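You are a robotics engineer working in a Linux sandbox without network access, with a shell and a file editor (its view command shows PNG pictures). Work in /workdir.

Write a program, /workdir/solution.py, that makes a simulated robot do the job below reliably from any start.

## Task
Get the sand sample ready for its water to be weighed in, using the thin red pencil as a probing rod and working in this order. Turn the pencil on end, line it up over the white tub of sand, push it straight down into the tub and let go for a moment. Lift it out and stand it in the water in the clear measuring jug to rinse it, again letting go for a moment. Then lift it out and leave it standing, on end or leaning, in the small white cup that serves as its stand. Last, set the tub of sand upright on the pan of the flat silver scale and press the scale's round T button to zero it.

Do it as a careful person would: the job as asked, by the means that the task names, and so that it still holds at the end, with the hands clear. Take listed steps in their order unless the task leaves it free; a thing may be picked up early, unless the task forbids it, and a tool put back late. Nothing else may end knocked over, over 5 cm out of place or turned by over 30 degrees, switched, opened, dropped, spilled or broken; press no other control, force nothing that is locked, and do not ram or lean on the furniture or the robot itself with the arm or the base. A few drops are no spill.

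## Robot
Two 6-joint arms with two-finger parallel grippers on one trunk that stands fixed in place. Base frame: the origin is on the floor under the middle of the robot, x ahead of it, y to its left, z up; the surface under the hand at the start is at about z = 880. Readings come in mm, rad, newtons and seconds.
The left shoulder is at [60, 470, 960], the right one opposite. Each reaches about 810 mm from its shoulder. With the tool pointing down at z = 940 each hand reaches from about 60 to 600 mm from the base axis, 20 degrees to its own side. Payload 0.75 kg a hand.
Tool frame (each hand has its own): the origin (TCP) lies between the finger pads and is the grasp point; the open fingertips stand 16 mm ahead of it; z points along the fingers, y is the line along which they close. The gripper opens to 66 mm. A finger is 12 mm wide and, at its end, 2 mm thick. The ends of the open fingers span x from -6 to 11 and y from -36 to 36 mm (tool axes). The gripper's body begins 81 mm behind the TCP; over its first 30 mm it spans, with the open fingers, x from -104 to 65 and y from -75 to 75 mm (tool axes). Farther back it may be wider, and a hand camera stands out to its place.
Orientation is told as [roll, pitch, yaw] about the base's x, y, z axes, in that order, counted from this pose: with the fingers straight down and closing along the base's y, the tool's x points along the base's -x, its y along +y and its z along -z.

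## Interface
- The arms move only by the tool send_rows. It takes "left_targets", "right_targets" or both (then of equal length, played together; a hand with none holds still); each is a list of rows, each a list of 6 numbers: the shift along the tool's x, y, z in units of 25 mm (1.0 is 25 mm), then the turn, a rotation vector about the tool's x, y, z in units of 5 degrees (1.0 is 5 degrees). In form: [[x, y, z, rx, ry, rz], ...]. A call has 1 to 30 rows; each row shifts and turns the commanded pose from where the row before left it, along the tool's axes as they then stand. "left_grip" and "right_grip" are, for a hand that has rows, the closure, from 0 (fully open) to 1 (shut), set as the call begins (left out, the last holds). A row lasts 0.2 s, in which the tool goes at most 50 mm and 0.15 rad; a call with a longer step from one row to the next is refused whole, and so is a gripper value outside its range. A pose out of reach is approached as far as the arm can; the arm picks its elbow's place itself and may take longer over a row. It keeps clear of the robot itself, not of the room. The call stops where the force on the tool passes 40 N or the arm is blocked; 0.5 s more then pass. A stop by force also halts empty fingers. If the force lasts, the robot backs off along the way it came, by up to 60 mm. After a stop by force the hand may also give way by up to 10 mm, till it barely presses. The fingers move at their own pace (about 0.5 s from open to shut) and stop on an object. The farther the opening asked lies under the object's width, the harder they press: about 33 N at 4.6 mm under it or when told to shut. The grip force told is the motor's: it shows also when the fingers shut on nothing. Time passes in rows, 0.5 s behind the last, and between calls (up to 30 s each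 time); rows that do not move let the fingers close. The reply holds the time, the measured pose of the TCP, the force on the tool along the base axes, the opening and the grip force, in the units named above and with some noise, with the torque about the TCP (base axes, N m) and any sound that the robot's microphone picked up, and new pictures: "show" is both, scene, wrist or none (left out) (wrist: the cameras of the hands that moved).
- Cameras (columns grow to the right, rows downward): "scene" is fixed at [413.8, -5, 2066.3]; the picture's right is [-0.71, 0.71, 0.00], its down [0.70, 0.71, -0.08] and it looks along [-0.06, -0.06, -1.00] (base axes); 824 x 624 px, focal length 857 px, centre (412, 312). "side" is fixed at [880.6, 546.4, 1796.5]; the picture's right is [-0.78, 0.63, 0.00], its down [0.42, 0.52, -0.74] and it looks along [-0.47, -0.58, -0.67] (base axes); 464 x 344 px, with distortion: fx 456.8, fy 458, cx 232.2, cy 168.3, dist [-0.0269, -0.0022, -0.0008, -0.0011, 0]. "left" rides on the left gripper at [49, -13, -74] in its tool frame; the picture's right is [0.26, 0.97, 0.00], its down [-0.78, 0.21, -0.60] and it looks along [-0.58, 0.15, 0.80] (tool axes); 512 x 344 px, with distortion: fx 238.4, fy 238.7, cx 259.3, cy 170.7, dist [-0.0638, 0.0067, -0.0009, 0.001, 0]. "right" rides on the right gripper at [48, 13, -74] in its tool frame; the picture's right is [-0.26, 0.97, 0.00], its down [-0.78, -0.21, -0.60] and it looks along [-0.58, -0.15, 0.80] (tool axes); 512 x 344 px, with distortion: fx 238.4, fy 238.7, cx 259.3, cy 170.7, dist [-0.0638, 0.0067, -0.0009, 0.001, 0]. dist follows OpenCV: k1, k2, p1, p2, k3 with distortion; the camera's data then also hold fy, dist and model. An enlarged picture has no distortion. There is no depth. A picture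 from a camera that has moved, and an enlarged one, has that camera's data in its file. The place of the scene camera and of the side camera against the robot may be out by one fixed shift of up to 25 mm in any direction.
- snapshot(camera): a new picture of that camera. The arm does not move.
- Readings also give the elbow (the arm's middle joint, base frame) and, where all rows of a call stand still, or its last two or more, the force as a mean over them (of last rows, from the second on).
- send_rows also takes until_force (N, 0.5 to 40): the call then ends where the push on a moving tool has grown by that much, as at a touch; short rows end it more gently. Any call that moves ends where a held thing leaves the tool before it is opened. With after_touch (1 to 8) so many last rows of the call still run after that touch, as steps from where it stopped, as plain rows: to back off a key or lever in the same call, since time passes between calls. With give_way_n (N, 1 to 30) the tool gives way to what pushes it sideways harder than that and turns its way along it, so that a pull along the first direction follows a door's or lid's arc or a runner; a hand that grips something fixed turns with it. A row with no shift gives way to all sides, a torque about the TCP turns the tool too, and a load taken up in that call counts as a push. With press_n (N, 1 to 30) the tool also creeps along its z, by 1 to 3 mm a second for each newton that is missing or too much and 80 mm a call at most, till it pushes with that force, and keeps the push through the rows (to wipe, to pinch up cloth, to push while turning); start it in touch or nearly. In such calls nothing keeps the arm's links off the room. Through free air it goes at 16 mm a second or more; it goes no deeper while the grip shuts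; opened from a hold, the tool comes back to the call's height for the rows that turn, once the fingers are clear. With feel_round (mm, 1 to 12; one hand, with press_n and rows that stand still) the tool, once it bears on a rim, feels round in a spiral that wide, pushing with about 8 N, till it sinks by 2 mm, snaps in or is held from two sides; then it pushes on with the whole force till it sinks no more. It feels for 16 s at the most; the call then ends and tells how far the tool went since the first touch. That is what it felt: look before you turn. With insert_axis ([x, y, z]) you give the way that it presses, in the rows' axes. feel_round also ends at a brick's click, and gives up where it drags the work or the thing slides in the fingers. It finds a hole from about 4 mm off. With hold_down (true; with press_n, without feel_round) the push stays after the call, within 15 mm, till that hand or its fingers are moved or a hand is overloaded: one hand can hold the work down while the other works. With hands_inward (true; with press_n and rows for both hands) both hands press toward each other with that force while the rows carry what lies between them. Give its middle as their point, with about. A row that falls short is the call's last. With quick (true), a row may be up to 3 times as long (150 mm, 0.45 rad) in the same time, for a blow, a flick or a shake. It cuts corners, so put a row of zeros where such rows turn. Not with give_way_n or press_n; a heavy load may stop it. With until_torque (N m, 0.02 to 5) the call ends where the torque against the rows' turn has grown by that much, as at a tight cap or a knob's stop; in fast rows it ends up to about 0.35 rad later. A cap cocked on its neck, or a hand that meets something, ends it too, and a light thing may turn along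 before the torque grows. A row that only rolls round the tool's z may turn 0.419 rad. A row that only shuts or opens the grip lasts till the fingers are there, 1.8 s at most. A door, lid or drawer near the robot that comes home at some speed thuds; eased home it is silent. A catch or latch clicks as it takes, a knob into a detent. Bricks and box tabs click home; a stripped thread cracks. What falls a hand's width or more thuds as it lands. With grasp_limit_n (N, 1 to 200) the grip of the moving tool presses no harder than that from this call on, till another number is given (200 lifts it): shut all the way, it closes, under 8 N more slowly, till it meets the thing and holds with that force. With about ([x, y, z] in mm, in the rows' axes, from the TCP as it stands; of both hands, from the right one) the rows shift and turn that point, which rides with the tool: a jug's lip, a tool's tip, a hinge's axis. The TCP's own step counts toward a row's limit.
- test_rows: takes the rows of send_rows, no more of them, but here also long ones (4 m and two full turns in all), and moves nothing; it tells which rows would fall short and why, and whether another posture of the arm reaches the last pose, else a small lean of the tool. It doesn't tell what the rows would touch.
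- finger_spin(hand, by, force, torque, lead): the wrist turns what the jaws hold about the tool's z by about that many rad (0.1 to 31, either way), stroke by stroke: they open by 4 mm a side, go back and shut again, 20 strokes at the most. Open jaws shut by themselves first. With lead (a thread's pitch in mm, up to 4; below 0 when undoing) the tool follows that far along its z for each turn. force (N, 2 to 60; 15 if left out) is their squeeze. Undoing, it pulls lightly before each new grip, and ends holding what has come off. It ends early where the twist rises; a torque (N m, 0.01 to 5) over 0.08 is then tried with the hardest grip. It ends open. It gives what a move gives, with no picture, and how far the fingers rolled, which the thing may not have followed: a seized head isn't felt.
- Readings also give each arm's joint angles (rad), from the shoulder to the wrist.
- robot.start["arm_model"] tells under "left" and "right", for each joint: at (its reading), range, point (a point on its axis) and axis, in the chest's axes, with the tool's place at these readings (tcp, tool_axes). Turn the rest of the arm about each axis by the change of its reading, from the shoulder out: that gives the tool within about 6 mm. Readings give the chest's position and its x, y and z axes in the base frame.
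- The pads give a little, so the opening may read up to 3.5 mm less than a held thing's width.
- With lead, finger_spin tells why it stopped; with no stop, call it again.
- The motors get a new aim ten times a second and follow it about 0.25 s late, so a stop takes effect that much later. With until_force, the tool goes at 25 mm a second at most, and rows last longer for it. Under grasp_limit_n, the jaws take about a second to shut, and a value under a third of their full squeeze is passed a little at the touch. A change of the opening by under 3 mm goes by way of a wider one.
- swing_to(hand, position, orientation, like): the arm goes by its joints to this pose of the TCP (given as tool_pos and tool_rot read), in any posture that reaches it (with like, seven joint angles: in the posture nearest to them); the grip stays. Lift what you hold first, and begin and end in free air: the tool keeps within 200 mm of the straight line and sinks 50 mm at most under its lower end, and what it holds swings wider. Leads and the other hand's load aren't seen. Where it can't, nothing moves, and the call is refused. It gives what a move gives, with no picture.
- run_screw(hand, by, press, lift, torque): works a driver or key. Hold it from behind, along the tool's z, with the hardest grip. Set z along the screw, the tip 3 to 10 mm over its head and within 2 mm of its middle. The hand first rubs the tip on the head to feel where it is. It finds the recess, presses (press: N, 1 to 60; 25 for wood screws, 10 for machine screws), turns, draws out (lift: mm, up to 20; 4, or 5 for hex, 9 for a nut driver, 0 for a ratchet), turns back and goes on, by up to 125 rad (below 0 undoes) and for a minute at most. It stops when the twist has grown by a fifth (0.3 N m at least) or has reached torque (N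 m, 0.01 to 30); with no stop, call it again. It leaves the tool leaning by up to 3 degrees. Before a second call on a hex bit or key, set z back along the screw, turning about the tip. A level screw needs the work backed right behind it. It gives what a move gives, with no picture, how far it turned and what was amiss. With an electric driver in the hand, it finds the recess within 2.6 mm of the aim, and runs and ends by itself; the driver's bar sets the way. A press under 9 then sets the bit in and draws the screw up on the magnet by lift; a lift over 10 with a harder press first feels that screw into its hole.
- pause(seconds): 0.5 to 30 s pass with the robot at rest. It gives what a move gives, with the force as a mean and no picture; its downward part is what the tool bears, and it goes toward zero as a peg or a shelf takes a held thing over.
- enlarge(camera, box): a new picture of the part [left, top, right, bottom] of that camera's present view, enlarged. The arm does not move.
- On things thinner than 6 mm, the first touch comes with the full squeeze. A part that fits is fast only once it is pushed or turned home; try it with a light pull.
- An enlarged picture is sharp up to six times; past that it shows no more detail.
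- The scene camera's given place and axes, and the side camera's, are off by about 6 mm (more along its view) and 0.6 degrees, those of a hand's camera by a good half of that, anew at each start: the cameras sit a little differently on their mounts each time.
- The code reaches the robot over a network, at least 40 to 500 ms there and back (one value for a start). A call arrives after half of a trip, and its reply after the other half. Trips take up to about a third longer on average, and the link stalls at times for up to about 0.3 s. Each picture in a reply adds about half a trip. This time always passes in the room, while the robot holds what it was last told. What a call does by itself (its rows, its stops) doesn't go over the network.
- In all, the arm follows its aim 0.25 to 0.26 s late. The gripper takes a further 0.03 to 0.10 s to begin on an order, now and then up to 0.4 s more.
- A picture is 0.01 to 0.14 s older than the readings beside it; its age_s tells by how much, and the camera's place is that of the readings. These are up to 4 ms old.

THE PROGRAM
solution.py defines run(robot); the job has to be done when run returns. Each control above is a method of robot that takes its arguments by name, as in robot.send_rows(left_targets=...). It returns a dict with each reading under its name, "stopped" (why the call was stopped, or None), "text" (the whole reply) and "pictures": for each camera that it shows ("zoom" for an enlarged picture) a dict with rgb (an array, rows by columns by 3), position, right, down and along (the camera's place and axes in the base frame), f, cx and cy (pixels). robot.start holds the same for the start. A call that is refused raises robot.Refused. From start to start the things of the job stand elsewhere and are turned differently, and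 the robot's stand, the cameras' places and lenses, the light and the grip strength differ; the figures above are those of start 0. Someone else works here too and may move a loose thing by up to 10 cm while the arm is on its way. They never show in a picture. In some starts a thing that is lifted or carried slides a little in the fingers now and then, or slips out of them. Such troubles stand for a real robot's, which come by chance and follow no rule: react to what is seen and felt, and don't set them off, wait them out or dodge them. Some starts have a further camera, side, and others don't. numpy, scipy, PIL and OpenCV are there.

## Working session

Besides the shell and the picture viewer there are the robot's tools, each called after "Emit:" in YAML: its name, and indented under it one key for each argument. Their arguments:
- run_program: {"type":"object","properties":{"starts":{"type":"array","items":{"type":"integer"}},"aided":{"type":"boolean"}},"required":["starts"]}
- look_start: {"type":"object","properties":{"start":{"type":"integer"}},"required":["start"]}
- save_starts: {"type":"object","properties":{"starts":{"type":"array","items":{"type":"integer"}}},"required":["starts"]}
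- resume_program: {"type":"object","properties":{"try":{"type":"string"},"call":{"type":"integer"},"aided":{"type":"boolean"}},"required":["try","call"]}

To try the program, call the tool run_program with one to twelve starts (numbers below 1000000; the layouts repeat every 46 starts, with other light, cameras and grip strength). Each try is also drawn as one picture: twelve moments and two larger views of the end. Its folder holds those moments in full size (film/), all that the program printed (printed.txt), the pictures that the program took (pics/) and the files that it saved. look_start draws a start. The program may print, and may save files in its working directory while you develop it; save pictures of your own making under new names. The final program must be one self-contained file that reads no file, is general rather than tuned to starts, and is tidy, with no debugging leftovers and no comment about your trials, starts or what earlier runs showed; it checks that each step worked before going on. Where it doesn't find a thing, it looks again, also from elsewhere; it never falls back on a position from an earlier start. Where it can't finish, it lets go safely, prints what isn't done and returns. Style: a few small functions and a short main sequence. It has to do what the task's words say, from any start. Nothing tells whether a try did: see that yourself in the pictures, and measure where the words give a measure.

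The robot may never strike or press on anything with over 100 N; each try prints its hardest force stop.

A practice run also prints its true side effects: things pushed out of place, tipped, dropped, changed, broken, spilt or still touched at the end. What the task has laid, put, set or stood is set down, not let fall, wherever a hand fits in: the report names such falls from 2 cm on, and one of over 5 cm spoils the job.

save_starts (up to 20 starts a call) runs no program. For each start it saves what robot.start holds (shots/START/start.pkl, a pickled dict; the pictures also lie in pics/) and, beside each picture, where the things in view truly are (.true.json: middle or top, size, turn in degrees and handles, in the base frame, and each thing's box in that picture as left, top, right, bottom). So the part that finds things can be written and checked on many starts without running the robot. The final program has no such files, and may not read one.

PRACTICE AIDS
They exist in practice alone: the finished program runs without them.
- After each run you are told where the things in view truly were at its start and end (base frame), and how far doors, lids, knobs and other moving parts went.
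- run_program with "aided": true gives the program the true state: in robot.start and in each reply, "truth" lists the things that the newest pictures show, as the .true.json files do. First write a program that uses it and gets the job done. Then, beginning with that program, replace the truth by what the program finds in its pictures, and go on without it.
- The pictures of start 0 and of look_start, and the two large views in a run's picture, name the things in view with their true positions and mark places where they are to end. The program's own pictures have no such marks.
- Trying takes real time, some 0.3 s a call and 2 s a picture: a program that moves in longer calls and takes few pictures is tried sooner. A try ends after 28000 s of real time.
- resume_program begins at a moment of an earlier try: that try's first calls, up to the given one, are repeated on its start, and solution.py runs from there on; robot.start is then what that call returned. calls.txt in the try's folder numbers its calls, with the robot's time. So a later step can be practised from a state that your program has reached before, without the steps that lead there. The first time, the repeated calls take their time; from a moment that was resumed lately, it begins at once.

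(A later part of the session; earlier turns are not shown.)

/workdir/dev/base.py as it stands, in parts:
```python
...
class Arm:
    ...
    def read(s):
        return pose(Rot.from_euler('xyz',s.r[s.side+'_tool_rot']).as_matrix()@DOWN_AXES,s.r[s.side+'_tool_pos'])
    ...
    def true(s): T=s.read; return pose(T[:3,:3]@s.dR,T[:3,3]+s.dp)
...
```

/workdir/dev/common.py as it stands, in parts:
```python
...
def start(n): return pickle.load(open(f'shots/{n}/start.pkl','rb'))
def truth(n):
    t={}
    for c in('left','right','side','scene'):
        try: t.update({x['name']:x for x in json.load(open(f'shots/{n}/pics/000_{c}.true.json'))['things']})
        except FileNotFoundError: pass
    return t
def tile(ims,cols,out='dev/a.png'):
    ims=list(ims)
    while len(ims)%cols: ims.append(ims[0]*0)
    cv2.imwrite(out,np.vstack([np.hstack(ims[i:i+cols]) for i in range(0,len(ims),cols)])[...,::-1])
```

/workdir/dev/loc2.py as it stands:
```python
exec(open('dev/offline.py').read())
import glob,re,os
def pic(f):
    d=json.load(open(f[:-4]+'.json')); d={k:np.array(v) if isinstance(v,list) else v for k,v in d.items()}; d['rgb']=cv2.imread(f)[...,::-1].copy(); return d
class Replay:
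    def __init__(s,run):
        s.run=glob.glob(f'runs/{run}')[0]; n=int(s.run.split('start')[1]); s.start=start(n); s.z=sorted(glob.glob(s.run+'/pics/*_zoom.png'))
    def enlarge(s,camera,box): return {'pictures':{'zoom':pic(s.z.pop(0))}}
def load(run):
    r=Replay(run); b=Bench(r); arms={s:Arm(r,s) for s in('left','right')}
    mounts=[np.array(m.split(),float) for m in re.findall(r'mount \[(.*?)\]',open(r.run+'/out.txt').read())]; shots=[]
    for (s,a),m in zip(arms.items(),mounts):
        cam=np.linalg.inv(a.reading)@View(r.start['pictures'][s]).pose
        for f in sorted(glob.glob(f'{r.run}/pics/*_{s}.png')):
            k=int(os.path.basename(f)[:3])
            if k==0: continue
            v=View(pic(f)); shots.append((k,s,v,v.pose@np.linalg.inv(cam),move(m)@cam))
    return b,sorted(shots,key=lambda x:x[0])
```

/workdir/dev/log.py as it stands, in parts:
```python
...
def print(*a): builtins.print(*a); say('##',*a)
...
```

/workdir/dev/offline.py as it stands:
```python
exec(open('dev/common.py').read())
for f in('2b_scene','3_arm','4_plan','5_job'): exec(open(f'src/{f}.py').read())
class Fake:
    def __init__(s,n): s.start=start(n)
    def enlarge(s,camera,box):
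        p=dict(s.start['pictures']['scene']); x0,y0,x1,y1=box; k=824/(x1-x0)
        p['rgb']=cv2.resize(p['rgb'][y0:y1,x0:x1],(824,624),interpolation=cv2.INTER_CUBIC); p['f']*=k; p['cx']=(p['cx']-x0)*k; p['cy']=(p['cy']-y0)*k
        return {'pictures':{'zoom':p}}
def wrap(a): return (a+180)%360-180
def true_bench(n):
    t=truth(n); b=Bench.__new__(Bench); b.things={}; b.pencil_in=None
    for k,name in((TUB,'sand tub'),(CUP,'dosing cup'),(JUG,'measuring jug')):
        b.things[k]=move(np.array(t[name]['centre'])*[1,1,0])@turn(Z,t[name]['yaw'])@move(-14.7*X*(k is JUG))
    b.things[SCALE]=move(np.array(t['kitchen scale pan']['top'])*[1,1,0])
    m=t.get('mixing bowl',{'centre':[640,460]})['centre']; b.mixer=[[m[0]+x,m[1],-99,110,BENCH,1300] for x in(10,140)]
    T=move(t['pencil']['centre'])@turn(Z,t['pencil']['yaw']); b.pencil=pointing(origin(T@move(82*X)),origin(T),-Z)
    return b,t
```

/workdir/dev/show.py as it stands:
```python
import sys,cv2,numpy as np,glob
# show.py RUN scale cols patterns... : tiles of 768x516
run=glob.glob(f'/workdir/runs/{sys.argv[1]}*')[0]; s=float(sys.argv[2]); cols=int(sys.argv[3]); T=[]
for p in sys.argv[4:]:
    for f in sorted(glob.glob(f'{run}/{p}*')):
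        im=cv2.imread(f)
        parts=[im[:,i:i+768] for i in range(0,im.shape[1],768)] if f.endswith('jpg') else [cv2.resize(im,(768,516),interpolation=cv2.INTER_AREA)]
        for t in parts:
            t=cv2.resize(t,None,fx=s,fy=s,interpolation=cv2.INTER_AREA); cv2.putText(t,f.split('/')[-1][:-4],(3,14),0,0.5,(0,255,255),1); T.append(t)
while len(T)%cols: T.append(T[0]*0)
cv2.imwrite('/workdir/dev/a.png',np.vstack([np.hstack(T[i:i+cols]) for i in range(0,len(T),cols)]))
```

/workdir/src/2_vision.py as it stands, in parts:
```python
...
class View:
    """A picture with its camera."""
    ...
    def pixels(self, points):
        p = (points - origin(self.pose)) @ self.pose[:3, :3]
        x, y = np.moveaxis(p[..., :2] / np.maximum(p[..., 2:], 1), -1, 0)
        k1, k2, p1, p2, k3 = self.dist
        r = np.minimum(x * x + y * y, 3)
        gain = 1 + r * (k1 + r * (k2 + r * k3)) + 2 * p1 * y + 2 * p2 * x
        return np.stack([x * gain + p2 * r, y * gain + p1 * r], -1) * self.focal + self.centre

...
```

```bash
cd /workdir && head -c 9000 runs/021_start2/out.txt; echo; echo ======; grep -E "fit_pencil|hold |PICK|STAND|TUB|##" runs/021_start9/out.txt | head -50 | cut -c1-170
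```

```text
[6 5s]   zero 1.00
[10 16s] mount [ 2.2 -1.8 -5.9]
[11 18s]   hand_error [ 15.5 -21.6  -2.1  -2.8  -1.8   0.2]
[16 32s] mount [ 2.3 -0.1 -3.5]
[17 33s]   hand_error [ 17.  -21.2   1.   -2.2   2.9  -1.1]
[19 39s]   grip left 66 -> 66.2 tcp [ 293.   446.8 1156.7]
[20 41s]   grip right 66 -> 65.9 tcp [ 297.5 -491.8 1159.2]
[24 41s] survey scale[ 555.1 -144.9    0. ] tub[346.9 -66.4   0. ] cup[529.5  52.7   0. ] jug[579.3 197.9   0. ] jugyaw 33 31.0 sunk -5.2
[24 41s]   fit_pencil 0.83 [0.84] c[256.   70.1 884. ] lean 90 az -83 | err [-0.6  1.6  0. ] true lean 90 az -84 lo 880
[24 41s]   fit_pencil 0.18 [0.2] c[307.2 -44.6 951. ] lean 39 az 146 | err [  49.4 -114.1   67. ] true lean 90 az -84 lo 880
[24 41s]   fit_pencil 0.09 [0.07] c[541.7 213.  963.5] lean 21 az -137 | err [288.  141.6  79.5] true lean 90 az -84 lo 880
[24 41s]   fit_pencil 0.10 [0.11] c[536.   24.2 968.3] lean 8 az -168 | err [279.9 -47.9  84.3] true lean 90 az -84 lo 880
[24 41s] PICK for tub left al 90 d s140 tilt 0
[26 51s]   hand_error [ 0.9 -3.2 -1.1 -0.5  1.6  0.7]
[26 51s]   fit_pencil 0.61 [0.84, 0.42] c[256.   69.9 884. ] lean 90 az -83 | err [-0.6  1.4 -0. ] true lean 90 az -84 lo 880
[27 53s]   grip left 30 -> 30.1 tcp [265.1   8.1 965.2]
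[28 55s]   settle [ 0.8  0.6 -0.6] w 30.1
[29 56s]   hand_error [ 0.2  0.5  0.1  0.1 -0.   0.5]
[29 56s]   fit_pencil 0.41 [0.84, 0.43, 0.0] c[256.   69.7 884. ] lean 90 az -83 | err [-43.5 -88.8   0. ] true lean 90 az -85 lo 880
[29 56s] ## While probing the sand: the pencil is no longer where it was
[30 58s]   grip left 30.1 -> 30.1 tcp [264.3  11.7 920.7]
[32 62s]   grip left 66 -> 65.9 tcp [267.2  13.3 989. ]
[33 63s]   grip right 66 -> 65.9 tcp [ 295.4 -491.7 1159.2]
[38 69s] survey scale[ 555.1 -144.9    0. ] tub[346.9 -66.4   0. ] cup[529.5  52.7   0. ] jug[579.3 197.9   0. ] jugyaw 33 31.0 sunk -5.2
[38 69s]   fit_pencil 0.83 [0.84] c[297.6 159.6 884. ] lean 90 az -84 | err [-0.7  1.   0. ] true lean 90 az -85 lo 880
[38 69s]   fit_pencil 0.07 [0.08] c[369.6 -95.8 944.5] lean 45 az -10 | err [  68.5 -256.3   60.5] true lean 90 az -85 lo 880
[38 69s]   fit_pencil 0.09 [0.07] c[543.4 214.  963.4] lean 21 az -137 | err [246.7  52.6  79.4] true lean 90 az -85 lo 880
[38 69s]   fit_pencil 0.08 [0.1] c[536.1  24.6 968.3] lean 7 az -170 | err [ 237.  -137.4   84.3] true lean 90 az -85 lo 880
[38 69s] PICK for tub left al 90 d s140 tilt 0
[40 79s]   hand_error [ 0.4  0.6  0.6 -0.   0.6 -0.2]
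[40 79s]   fit_pencil 0.61 [0.84, 0.42] c[297.7 159.4 884. ] lean 90 az -84 | err [-0.6  0.8  0. ] true lean 90 az -85 lo 880
[41 81s]   grip left 30 -> 30.2 tcp [304.5  98.7 967.2]
[42 82s]   settle [-0.2  1.3  0.3] w 30.2
[43 84s]   hand_error [-0.3  0.1 -0.7 -0.2 -0.   0.4]
[43 84s]   fit_pencil 0.54 [0.84, 0.41, 0.4] c[297.7 159.6 884. ] lean 90 az -84 | err [-0.6  1.   0. ] true lean 90 az -85 lo 880
[44 86s]   ease at [304.7  99.6 895.5] short [0.7 0.2 1.5] F [4.8, -7.5, 14.9]
[46 89s]   grip left 0 -> 6.1 tcp [305.5 100.1 895.4]
[46 89s]   hold [-9.1 -1.7 11.3] al 89 ytilt 0.3 w 6.1
[47 92s] STAND tub tilt 93 q [ -43.  -50.   86. -111.   70.  131.] az 98
[50 102s]   settle [ 0.6  0.6 -1.6] w 6.1
[51 103s]   hand_error None
[53 111s]   hand_error None
[53 111s]   fit_pencil 0.26 [0.53, 0.01] c[ 346.2 -105.6 1083.5] lean 24 az 86 | err [  3.8 -38.8  21.5] true lean 0 az -118 lo 976
[53 111s]   hold [-17.1   1.3  22.6] al 65 ytilt -2.5 w 6.1
[54 111s]   check tub ['[346.5 -67. ] 0.25', '[346.5 -67. ] 0.25'] shift [-0.4 -0.5  0. ] err [-0.4 -0.1  0. ] yaw 0
[54 111s] STAND tub tilt 68 q [-43. -60.  83. -80.  55. 102.] az 118
[55 117s]   settle [-2.1 -0.7 -1.3] w 6.1
[56 117s]    truth moved sand tub [330.0, -50.0, 923.0] -> [331.0, -54.0, 923.0]
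[61 124s]   settle [0.9 0.1 1.8] w 5.4
[62 124s]    truth moved sand tub [332.0, -57.0, 923.0] -> [332.0, -61.0, 923.0]
[63 127s]   ease at [ 345.3  -31.5 1028.3] short [ 0.3 -0.8 -0.5] F [14.2, -14.1, -1.8]
[65 130s]   grip left 66 -> 65.2 tcp [ 344.7  -31.1 1028.4]
[67 136s]   grip left 66 -> 65.2 tcp [ 347.1  -40.6 1131.5]
[69 140s]   hand_error None
[72 153s]   fit_pencil 0.10 [0.01, 0.21] c[320.  -34.1 948.6] lean 41 az 95 | err [ 36.4 -30.7  65.6] true lean 89 az -141 lo 878
[72 153s] ## While probing the sand: the pencil is not to be seen
[73 155s]   grip left 66 -> 65.2 tcp [ 294.7  444.7 1155.2]
[74 157s]   grip right 66 -> 65.9 tcp [ 297.4 -491.5 1160.8]
[78 157s] survey scale[ 555.1 -144.9    0. ] tub[349.  -78.3   0. ] cup[529.5  52.7   0. ] jug[579.3 197.9   0. ] jugyaw 33 31.0 sunk -5.2
[78 157s]   fit_pencil 0.79 [0.81] c[283.   -3.7 884. ] lean 90 az -141 | err [-0.4  0.3  1. ] true lean 89 az -141 lo 878
[78 157s]   fit_pencil 0.12 [0.13] c[321.7 -39.8 952.8] lean 37 az 117 | err [ 38.  -36.5  69.8] true lean 89 az -141 lo 878
[78 157s]   fit_pencil 0.09 [0.1] c[607.6 154.  968.9] lean 3 az -104 | err [327.4 154.6  85.9] true lean 89 az -141 lo 878
[78 157s]   fit_pencil 0.10 [0.1] c[541.8  27.  968. ] lean 9 az 179 | err [259.8  27.9  85. ] true lean 89 az -141 lo 878
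[78 157s] PICK for tub right al 78 u s141 tilt 11
[80 168s]   hand_error [ 3.5 -7.3 -3.6  1.8  0.5  1.6]
[80 168s]   fit_pencil 0.80 [0.81, 0.83] c[283.1  -3.5 884. ] lean 90 az -141 | err [-0.3  0.5  1. ] true lean 89 az -141 lo 878
[81 170s]   grip right 30 -> 30.2 tcp [235.2 -54.8 961.2]
[84 174s]   settle [-0.1 -0.5 -0.3] w 30.2
[85 175s]   hand_error [ 0.8 -0.7  0.2 -0.1 -0.1  0.3]
[85 175s]   fit_pencil 0.80 [0.81, 0.83, 0.83] c[283.1  -3.5 884. ] lean 90 az -141 | err [-0.2  0.4  1. ] true lean 89 az -141 lo 878
[86 178s]   ease at [239.7 -40.7 898.1] short [ 2.  -0.   2.8] F [0.2, 2.4, 10.3]
[88 180s]   grip right 0 -> 6.9 tcp [239.7 -40.7 898.3]
[88 180s]   hold [14.6  1.2 11.4] al 77 ytilt -0.5 w 6.9
[89 183s] STAND tub tilt 73 q [ 36. -64.  91.  80.  66.  67.] az 118
[91 191s]   settle [1.7 0.4 0.9] w 6.1
[92 192s]   hand_error [ 12.4 -37.6 -49.7   2.4   9.3  -2. ]
[94 200s]   hand_error [-3.9  2.8 -3.   1.2  2.   0.2]
[94 200s]   fit_pencil 0.51 [0.73, 0.37] c[ 355.5  -97.7 1022.8] lean 16 az -72 | err [  3.3 -24.  -58.2] true lean 0 az 89 lo 995
[94 200s]   hold [12.6  0.1 14.2] al 71 ytilt 0.8 w 6.1
[95 200s]   check tub ['[349.2 -77.8] 0.38', '[349.2 -77.8] 0.38'] shift [0.2 0.5 0. ] err [0.2 1.1 0. ] yaw 0
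[95 200s] STAND tub tilt 67 q [ 47. -71.  80.  52.  51. 108.] az 98
[97 207s]   settle [ 0.7 -0.8  1.2] w 6.0
[100 211s]   settle [-0.3  0.7 -0.9] w 6.0
[102 214s]   ease at [ 349.   -85.4 1029.1] short [-1.2 -0.2 -1.4] F [-9.2, -10.4, -4.5]
[104 217s]   grip right 66 -> 66.1 tcp [ 348.2  -85.  1029.7]
[106 224s]   grip right 66 -> 66.1 tcp [ 352.2  -96.8 1131.9]
[108 227s]   hand_error [-0.2  0.2 -0.4  0.1  0.   0.1]
[112 243s]   fit_pencil 0.52 [0.29, 0.82] c[334.9 -37.2 949.6] lean 40 az 96 | err [-1.7  4.  -4.4] true lean 41 az 96 lo 888
[112 243s] ## Done: probing the sand
[112 243s] PICK for jug left al 45 u s159 tilt 84
[115 254s]   hand_error [-15.3   9.5  -6.8   2.5   0.3   2.8]
[115 254s]   fit_pencil 0.33 [0.28, 0.81, -0.0] c[334.9 -37.2 949.3] lean 41 az 97 | err [-1.7  4.  -4.7] true lean 41 az 96 lo 888
[115 254s] ## While rinsing the pencil: the pencil is no longer where it was
[116 256s]   grip left 65.2 -> 65.2 tcp [ 315.9   77.8 1026.7]
[118 259s]   grip left 66 -> 65.2 tcp [ 314.8  122.8 1054.9]
[119 261s]   grip right 66 -> 66.1 tcp [ 311.  -534.5 1104.7]
[125 269s] survey scale[ 555.1 -144.9    0. ] tub[348.9 -79.    0. ] cup[529.5  52.7   0. ] jug[579.3 197.8   0. ] jugyaw 33 31.0 sunk -5.2
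[125 269s]   fit_pencil 0.60 [0.64] c[340.8 -55.8 884. ] lean 90 az 91 | err [  4.1 -14.8 -70. ] true lean 41 az 96 lo 888
[125 269s]   fit_pencil 0.79 [0.85] c[336.  -40.9 945.9] lean 44 az 97 | err [-0.6  0.2 -8.1] true lean 41 az 96 lo 888
[125 269s]   fit_pencil 0.10 [0.1] c[610.3 154.9 967. ] lean 13 az -146 | err [277.1 193.4  13. ] true lean 41 az 96 lo 888
[125 269s]   fit_pencil 0.08 [0.1] c[524.3  23.4 968.7] lean 5 az -134 | err [189.2  62.5  14.7] true lean 41 az 96 lo 888
[125 269s] PICK for jug left al 29 u s160 tilt 74
[127 281s]   hand_error [13.6 -6.2  4.3 -0.5 -3.  -3.1]
[127 281s]   fit_pencil 0.43 [0.81, 0.12] c[335.7 -39.4 948. ] lean 42 az 96 | err [-0.9  1.8 -5. ] true lean 41 az 96 lo 888
[127 281s] ## While rinsing the pencil: the pencil is no longer where it was
[128 283s]   grip left 65.2 -> 65.2 tcp [ 337.1   60.  1041.8]
[130 286s]   grip left 66 -> 65.2 tcp [ 331.5  102.5 1079.6]
[131 288s]   grip right 66 -> 66.1 tcp [ 309.9 -534.9 1105.2]
[136 294s] survey scale[ 555.1 -144.9    0. ] tub[348.9 -79.    0. ] cup[529.5  52.7   0. ] jug[579.3 197.8   0. ] jugyaw 33 31.0 sunk -5.2
[136 294s]   fit_pencil 0.60 [0.63] c[341.  -56.4 884. ] lean 90 az 91 | err [  4.3 -15.4 -69. ] true lean 41 az 96 lo 888
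[136 294s]   fit_pencil 0.80 [0.85] c[336.  -41.1 946. ] lean 44 az 97 | err [-0.6  0.  -7. ] true lean 41 az 96 lo 888
[136 294s]   fit_pencil 0.10 [0.1] c[615.5 157.5 968.2] lean 8 az -140 | err [282.4 196.   15.2] true lean 41 az 96 lo 888
[136 294s]   
======
[24 39s]   fit_pencil 0.82 [0.84] c[484.1 109.  884. ] lean 90 az -6 | err [-0.5  0.3 -0. ] true lean 90 az -7 lo 880
[24 39s]   fit_pencil 0.16 [0.22] c[360.5  -7.  963.4] lean 21 az -54 | err [-124.1 -115.4   79.4] true lean 90 az -7 lo 880
[24 39s]   fit_pencil 0.12 [0.12] c[713.9 220.8 957.5] lean 31 az 53 | err [229.2 111.7  73.5] true lean 90 az -7 lo 880
[24 39s]   fit_pencil 0.10 [0.11] c[539.7 246.5 968.1] lean 8 az 20 | err [ 55.2 137.5  84.1] true lean 90 az -7 lo 880
[24 39s] PICK for tub left al 102 u s149 tilt 12
[27 53s]   fit_pencil 0.77 [0.84, 0.74] c[484.1 109.3 884. ] lean 90 az -7 | err [-0.4  0.6 -0. ] true lean 90 az -7 lo 880
[34 61s]   fit_pencil 0.77 [0.84, 0.74, 0.76] c[484.1 109.3 884. ] lean 90 az -7 | err [-0.5  0.7 -0. ] true lean 90 az -7 lo 880
[37 66s]   hold [ 1.9 -0.5 17. ] al 102 ytilt 0.2 w 6.8
[38 69s] STAND tub tilt 103 q [-87. -47.  90. 110.  89.  44.] az 97
[44 86s]   fit_pencil 0.65 [0.78, 0.66] c[ 303.7   -6.5 1066.6] lean 1 az 9 | err [ 0.2 -2.9  1.6] true lean 0 az 28 lo 979
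[44 86s]   hold [-0.2 -0.9 15. ] al 102 ytilt 0.5 w 6.8
[45 86s] STAND tub tilt 104 q [-85. -52. 100. 121.  84.  36.] az 97
[60 123s]   fit_pencil 0.35 [-0.01, 0.76] c[284.8  42.7 963.6] lean 21 az 103 | err [-3.6  7.3  7.6] true lean 34 az 110 lo 884
[60 123s] ## Done: probing the sand
[60 123s] PICK for jug left al 60 u s159 tilt 78
[62 131s]   fit_pencil 0.24 [-0.0, 0.76, 0.01] c[284.1  43.3 964.2] lean 20 az 103 | err [-4.3  7.9  8.2] true lean 34 az 110 lo 884
[62 131s] ## While rinsing the pencil: the pencil is no longer where it was
[71 144s]   fit_pencil 0.68 [0.71] c[266.3  61.8 884. ] lean 90 az 118 | err [-23.1  27.4 -72. ] true lean 35 az 110 lo 884
[71 144s]   fit_pencil 0.79 [0.81] c[288.5  35.  952.8] lean 37 az 110 | err [-1.   0.6 -3.2] true lean 35 az 110 lo 884
[71 144s]   fit_pencil 0.13 [0.12] c[714.1 220.5 957.5] lean 31 az 53 | err [424.3 185.4   1.5] true lean 35 az 110 lo 884
[71 144s]   fit_pencil 0.10 [0.12] c[541.1 246.8 968.3] lean 7 az 22 | err [251.6 211.9  12.3] true lean 35 az 110 lo 884
[71 144s] PICK for jug left al 60 u s159 tilt 81
[74 156s]   fit_pencil 0.59 [0.81, 0.43] c[288.7  35.  953.7] lean 36 az 109 | err [-0.7  0.6 -1.3] true lean 34 az 109 lo 883
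[77 160s]   fit_pencil 0.53 [0.81, 0.43, 0.44] c[288.4  34.9 953.8] lean 35 az 109 | err [-1.   0.5 -1.2] true lean 34 az 109 lo 883
[83 167s]   hold [-2.9 -0.5 13.7] al 60 ytilt 0.3 w 6.7
[84 170s] STAND jug tilt 68 q [-41. -43.  53.  71.  50. 107.] az -121
[89 183s]   fit_pencil 0.44 [0.45, 0.54] c[ 669.4  218.7 1132.2] lean 20 az 175 | err [ 0.7 -1.3  4.2] true lean 20 az 179 lo 1047
[89 183s]   hold [-2.4 -1.7 12.3] al 61 ytilt -1.3 w 6.6
[90 183s] STAND jug tilt 59 q [-29. -50.  62.  60.  42.  96.] az 98
[96 196s]   fit_pencil 0.40 [0.52, 0.4] c[697.2 260.6 956.7] lean 9 az 108 | err [  5.5   1.5 -22.3] true lean 0 az 119 lo 893
[96 196s]   hold [-12.3   0.3  30.7] al 62 ytilt -0.8 w 6.7
[112 225s]   fit_pencil 0.64 [0.52, 0.85] c[681.3 262.8 968.3] lean 7 az 109 | err [ 1.7  2.7 -0.7] true lean 9 az 98 lo 884
[112 225s] ## Done: rinsing the pencil
[112 225s] PICK for cup left al 45 u s159 tilt 46
[115 237s]   fit_pencil 0.57 [0.53, 0.81, 0.53] c[681.5 260.4 967.8] lean 10 az 99 | err [ 1.8  0.4 -1.2] true lean 9 az 98 lo 884
[119 242s]   fit_pencil 0.50 [0.53, 0.8, 0.53, 0.38] c[681.7 260.8 967.8] lean 10 az 97 | err [ 2.1  0.8 -1.2] true lean 9 az 98 lo 884
[125 250s]   hold [-6.9 -0.7 19.7] al 45 ytilt 0.1 w 6.8
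[126 253s] STAND cup tilt 65 q [-56. -71.  96.  75.  61.  77.] az -168
[131 266s]   fit_pencil 0.37 [0.22, 0.6] c[ 478.7  227.5 1060.9] lean 30 az 174 | err [ 0.2 -0.3  2.9] true lean 28 az 173 lo 982
[131 266s]   hold [-3.3 -0.9 15.7] al 45 ytilt 1.0 w 6.8
[132 266s] STAND cup tilt 65 q [-55. -71.  98.  78.  59.  74.] az -168
[149 297s]   fit_pencil 0.53 [0.43, 0.72] c[506.8 219.7 958.7] lean 29 az -167 | err [-0.7  1.9 -0.3] true lean 27 az -172 lo 882
[149 297s] ## Done: standing the pencil in its cup
[149 297s] TUB right tilt 45 side 0 short [0. 0. 0.]
[159 327s]   hold [  0.6 -52.3 955.3] al 46 ytilt -6.5 w 5.9
[178 357s]   fit_pencil 0.42 [0.45] c[486.9 270.8 884. ] lean 90 az -35 | err [-20.5  52.9 -75. ] true lean 27 az -172 lo 882
[178 357s]   fit_pencil 0.08 [0.08] c[694.6 -70.5 972. ] lean 35 az 43 | err [ 186.6 -288.1   13. ] true lean 27 az -172 lo 882
[178 357s]   fit_pencil 0.14 [0.15] c[709.9 222.2 957.1] lean 31 az 54 | err [202.1   4.1  -1.9] true lean 27 az -172 lo 882
[178 357s]   fit_pencil 0.72 [0.77] c[504.3 220.7 959.6] lean 28 az -163 | err [-3.2  2.9  0.6] true lean 27 az -172 lo 882
[178 357s] ## Done: setting the tub on the scale
```

```bash
cd /workdir && python3 dev/show.py 021_start1 0.55 4 v039 v077 v083 v115 && cat dev/common.py dev/l6.py
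```

```text
import pickle,json,sys,time
for f in('1_head','2_vision'): exec(open(f'src/{f}.py').read())
np.set_printoptions(suppress=True,precision=1,linewidth=170)
def start(n): return pickle.load(open(f'shots/{n}/start.pkl','rb'))
def truth(n):
    t={}
    for c in('left','right','side','scene'):
        try: t.update({x['name']:x for x in json.load(open(f'shots/{n}/pics/000_{c}.true.json'))['things']})
        except FileNotFoundError: pass
    return t
def tile(ims,cols,out='dev/a.png'):
    ims=list(ims)
    while len(ims)%cols: ims.append(ims[0]*0)
    cv2.imwrite(out,np.vstack([np.hstack(ims[i:i+cols]) for i in range(0,len(ims),cols)])[...,::-1])
exec(open('dev/loc2.py').read())
for run in sys.argv[1:]:
    b,shots=load(run); single={r['k']:r for r in pickle.load(open(f'/tmp/looks_{run}.pkl','rb'))}; arms={s:Arm(b.robot,s) for s in('left','right')}; seen={}; out={'left':[],'right':[]}; t0=time.time()
    for k,s,v,rd,cam in shots:
        seen[s]=seen.get(s,0)+1; a=arms[s]; a.camera=cam; q=inverse(move(-a.shoulder)@rd)
        if seen[s]==2: continue
        pre=a.pose_at(q); a.learn(b,v,q); post=a.pose_at(q); r=single.get(k)
        d=lambda A,B:f"{length(origin(A)-origin(B)):.1f}/{length(twist(A,B)):.1f}"
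        out[s].append(d(pre,post)+(f"({d(post,r['true'])})" if r and len(r['pts'])>100 else '(-)'))
    for s in out: print(run,s,' '.join(out[s]),arms[s].errors,f'{time.time()-t0:.0f}s')
```

View /workdir/dev/a.png

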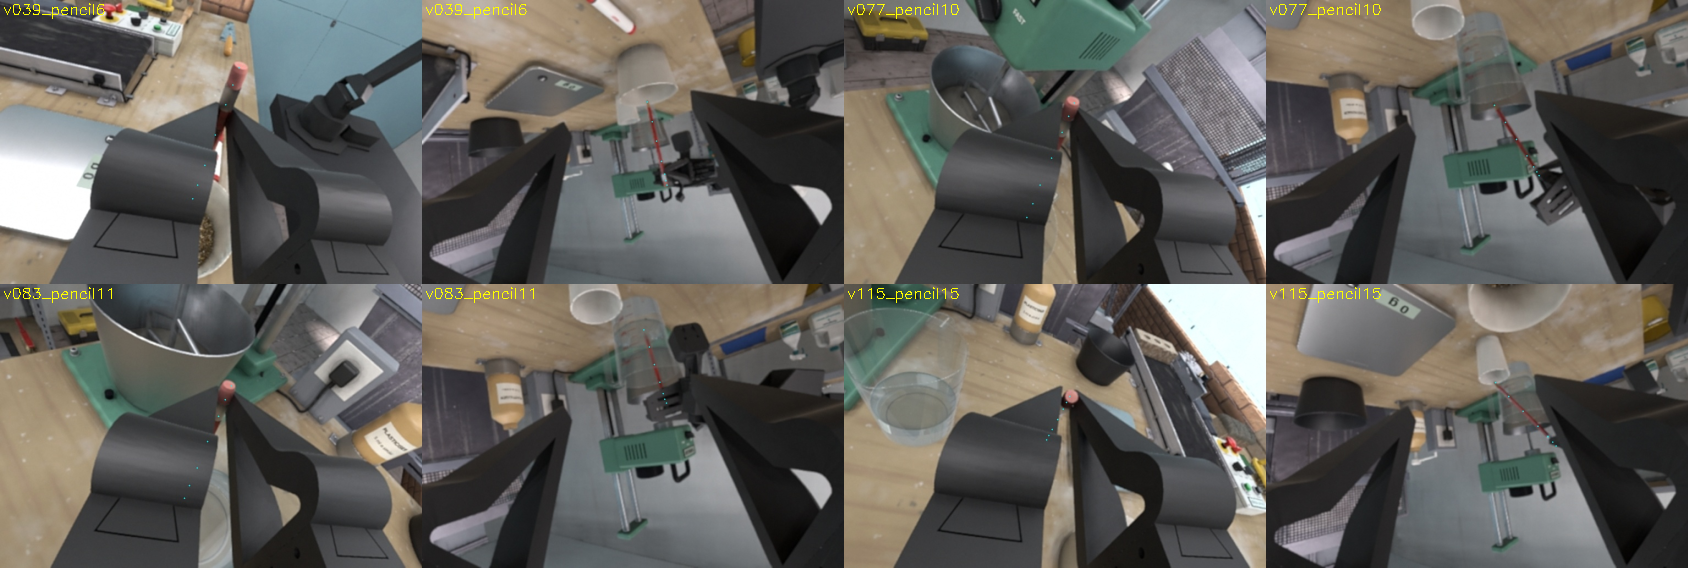

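```bash
cd /workdir && cat > dev/o8.py <<'E'
exec(open('dev/offline.py').read())
print([int(truth(n)['measuring jug']['yaw']) for n in range(46)])
ims=[]
for n in range(46):
    s=start(n); t=truth(n); v=View(s['pictures']['scene']); 
    b=json.load(open(f'shots/{n}/pics/000_scene.true.json'))['things']
    bx=[x for x in b if x['name']=='kitchen scale tare button']
    if not bx: ims.append(np.zeros((160,160,3),np.uint8)); continue
    bb=bx[0]['box']; c=np.array([(bb[0]+bb[2])//2,(bb[1]+bb[3])//2]); 
    p=np.array(t['kitchen scale tare button']['top'] if 'top' in t['kitchen scale tare button'] else t['kitchen scale tare button']['centre'],float)
    d=(v.pixels(p+[0,65,0])-v.pixels(p)); c=c+d
    ims.append(cv2.resize(cv2.getRectSubPix(v.rgb,(80,80),tuple(map(float,c))),(160,160),interpolation=cv2.INTER_CUBIC))
tile(ims,10)
print(truth(0)['pencil'])
E
python3 dev/o8.py
```

```text
[-153, -4, 31, -166, -175, -163, -179, -168, -123, -19, -114, -35, 174, -14, 7, -63, 88, 168, -160, -180, -143, -106, -179, -176, -3, -153, 42, -3, -63, -88, -179, -124, -109, 104, 43, 88, 144, -77, -114, -165, -47, -1, 4, 68, 88, -90]
{'name': 'pencil', 'centre': [292.0, 98.0, 884.0], 'size': [172.0, 8.0, 8.0], 'yaw': -2.0, 'tilt': 9, 'foot_top_z': [879.0, 888.0], 'box': [472, 320, 565, 408]}
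```

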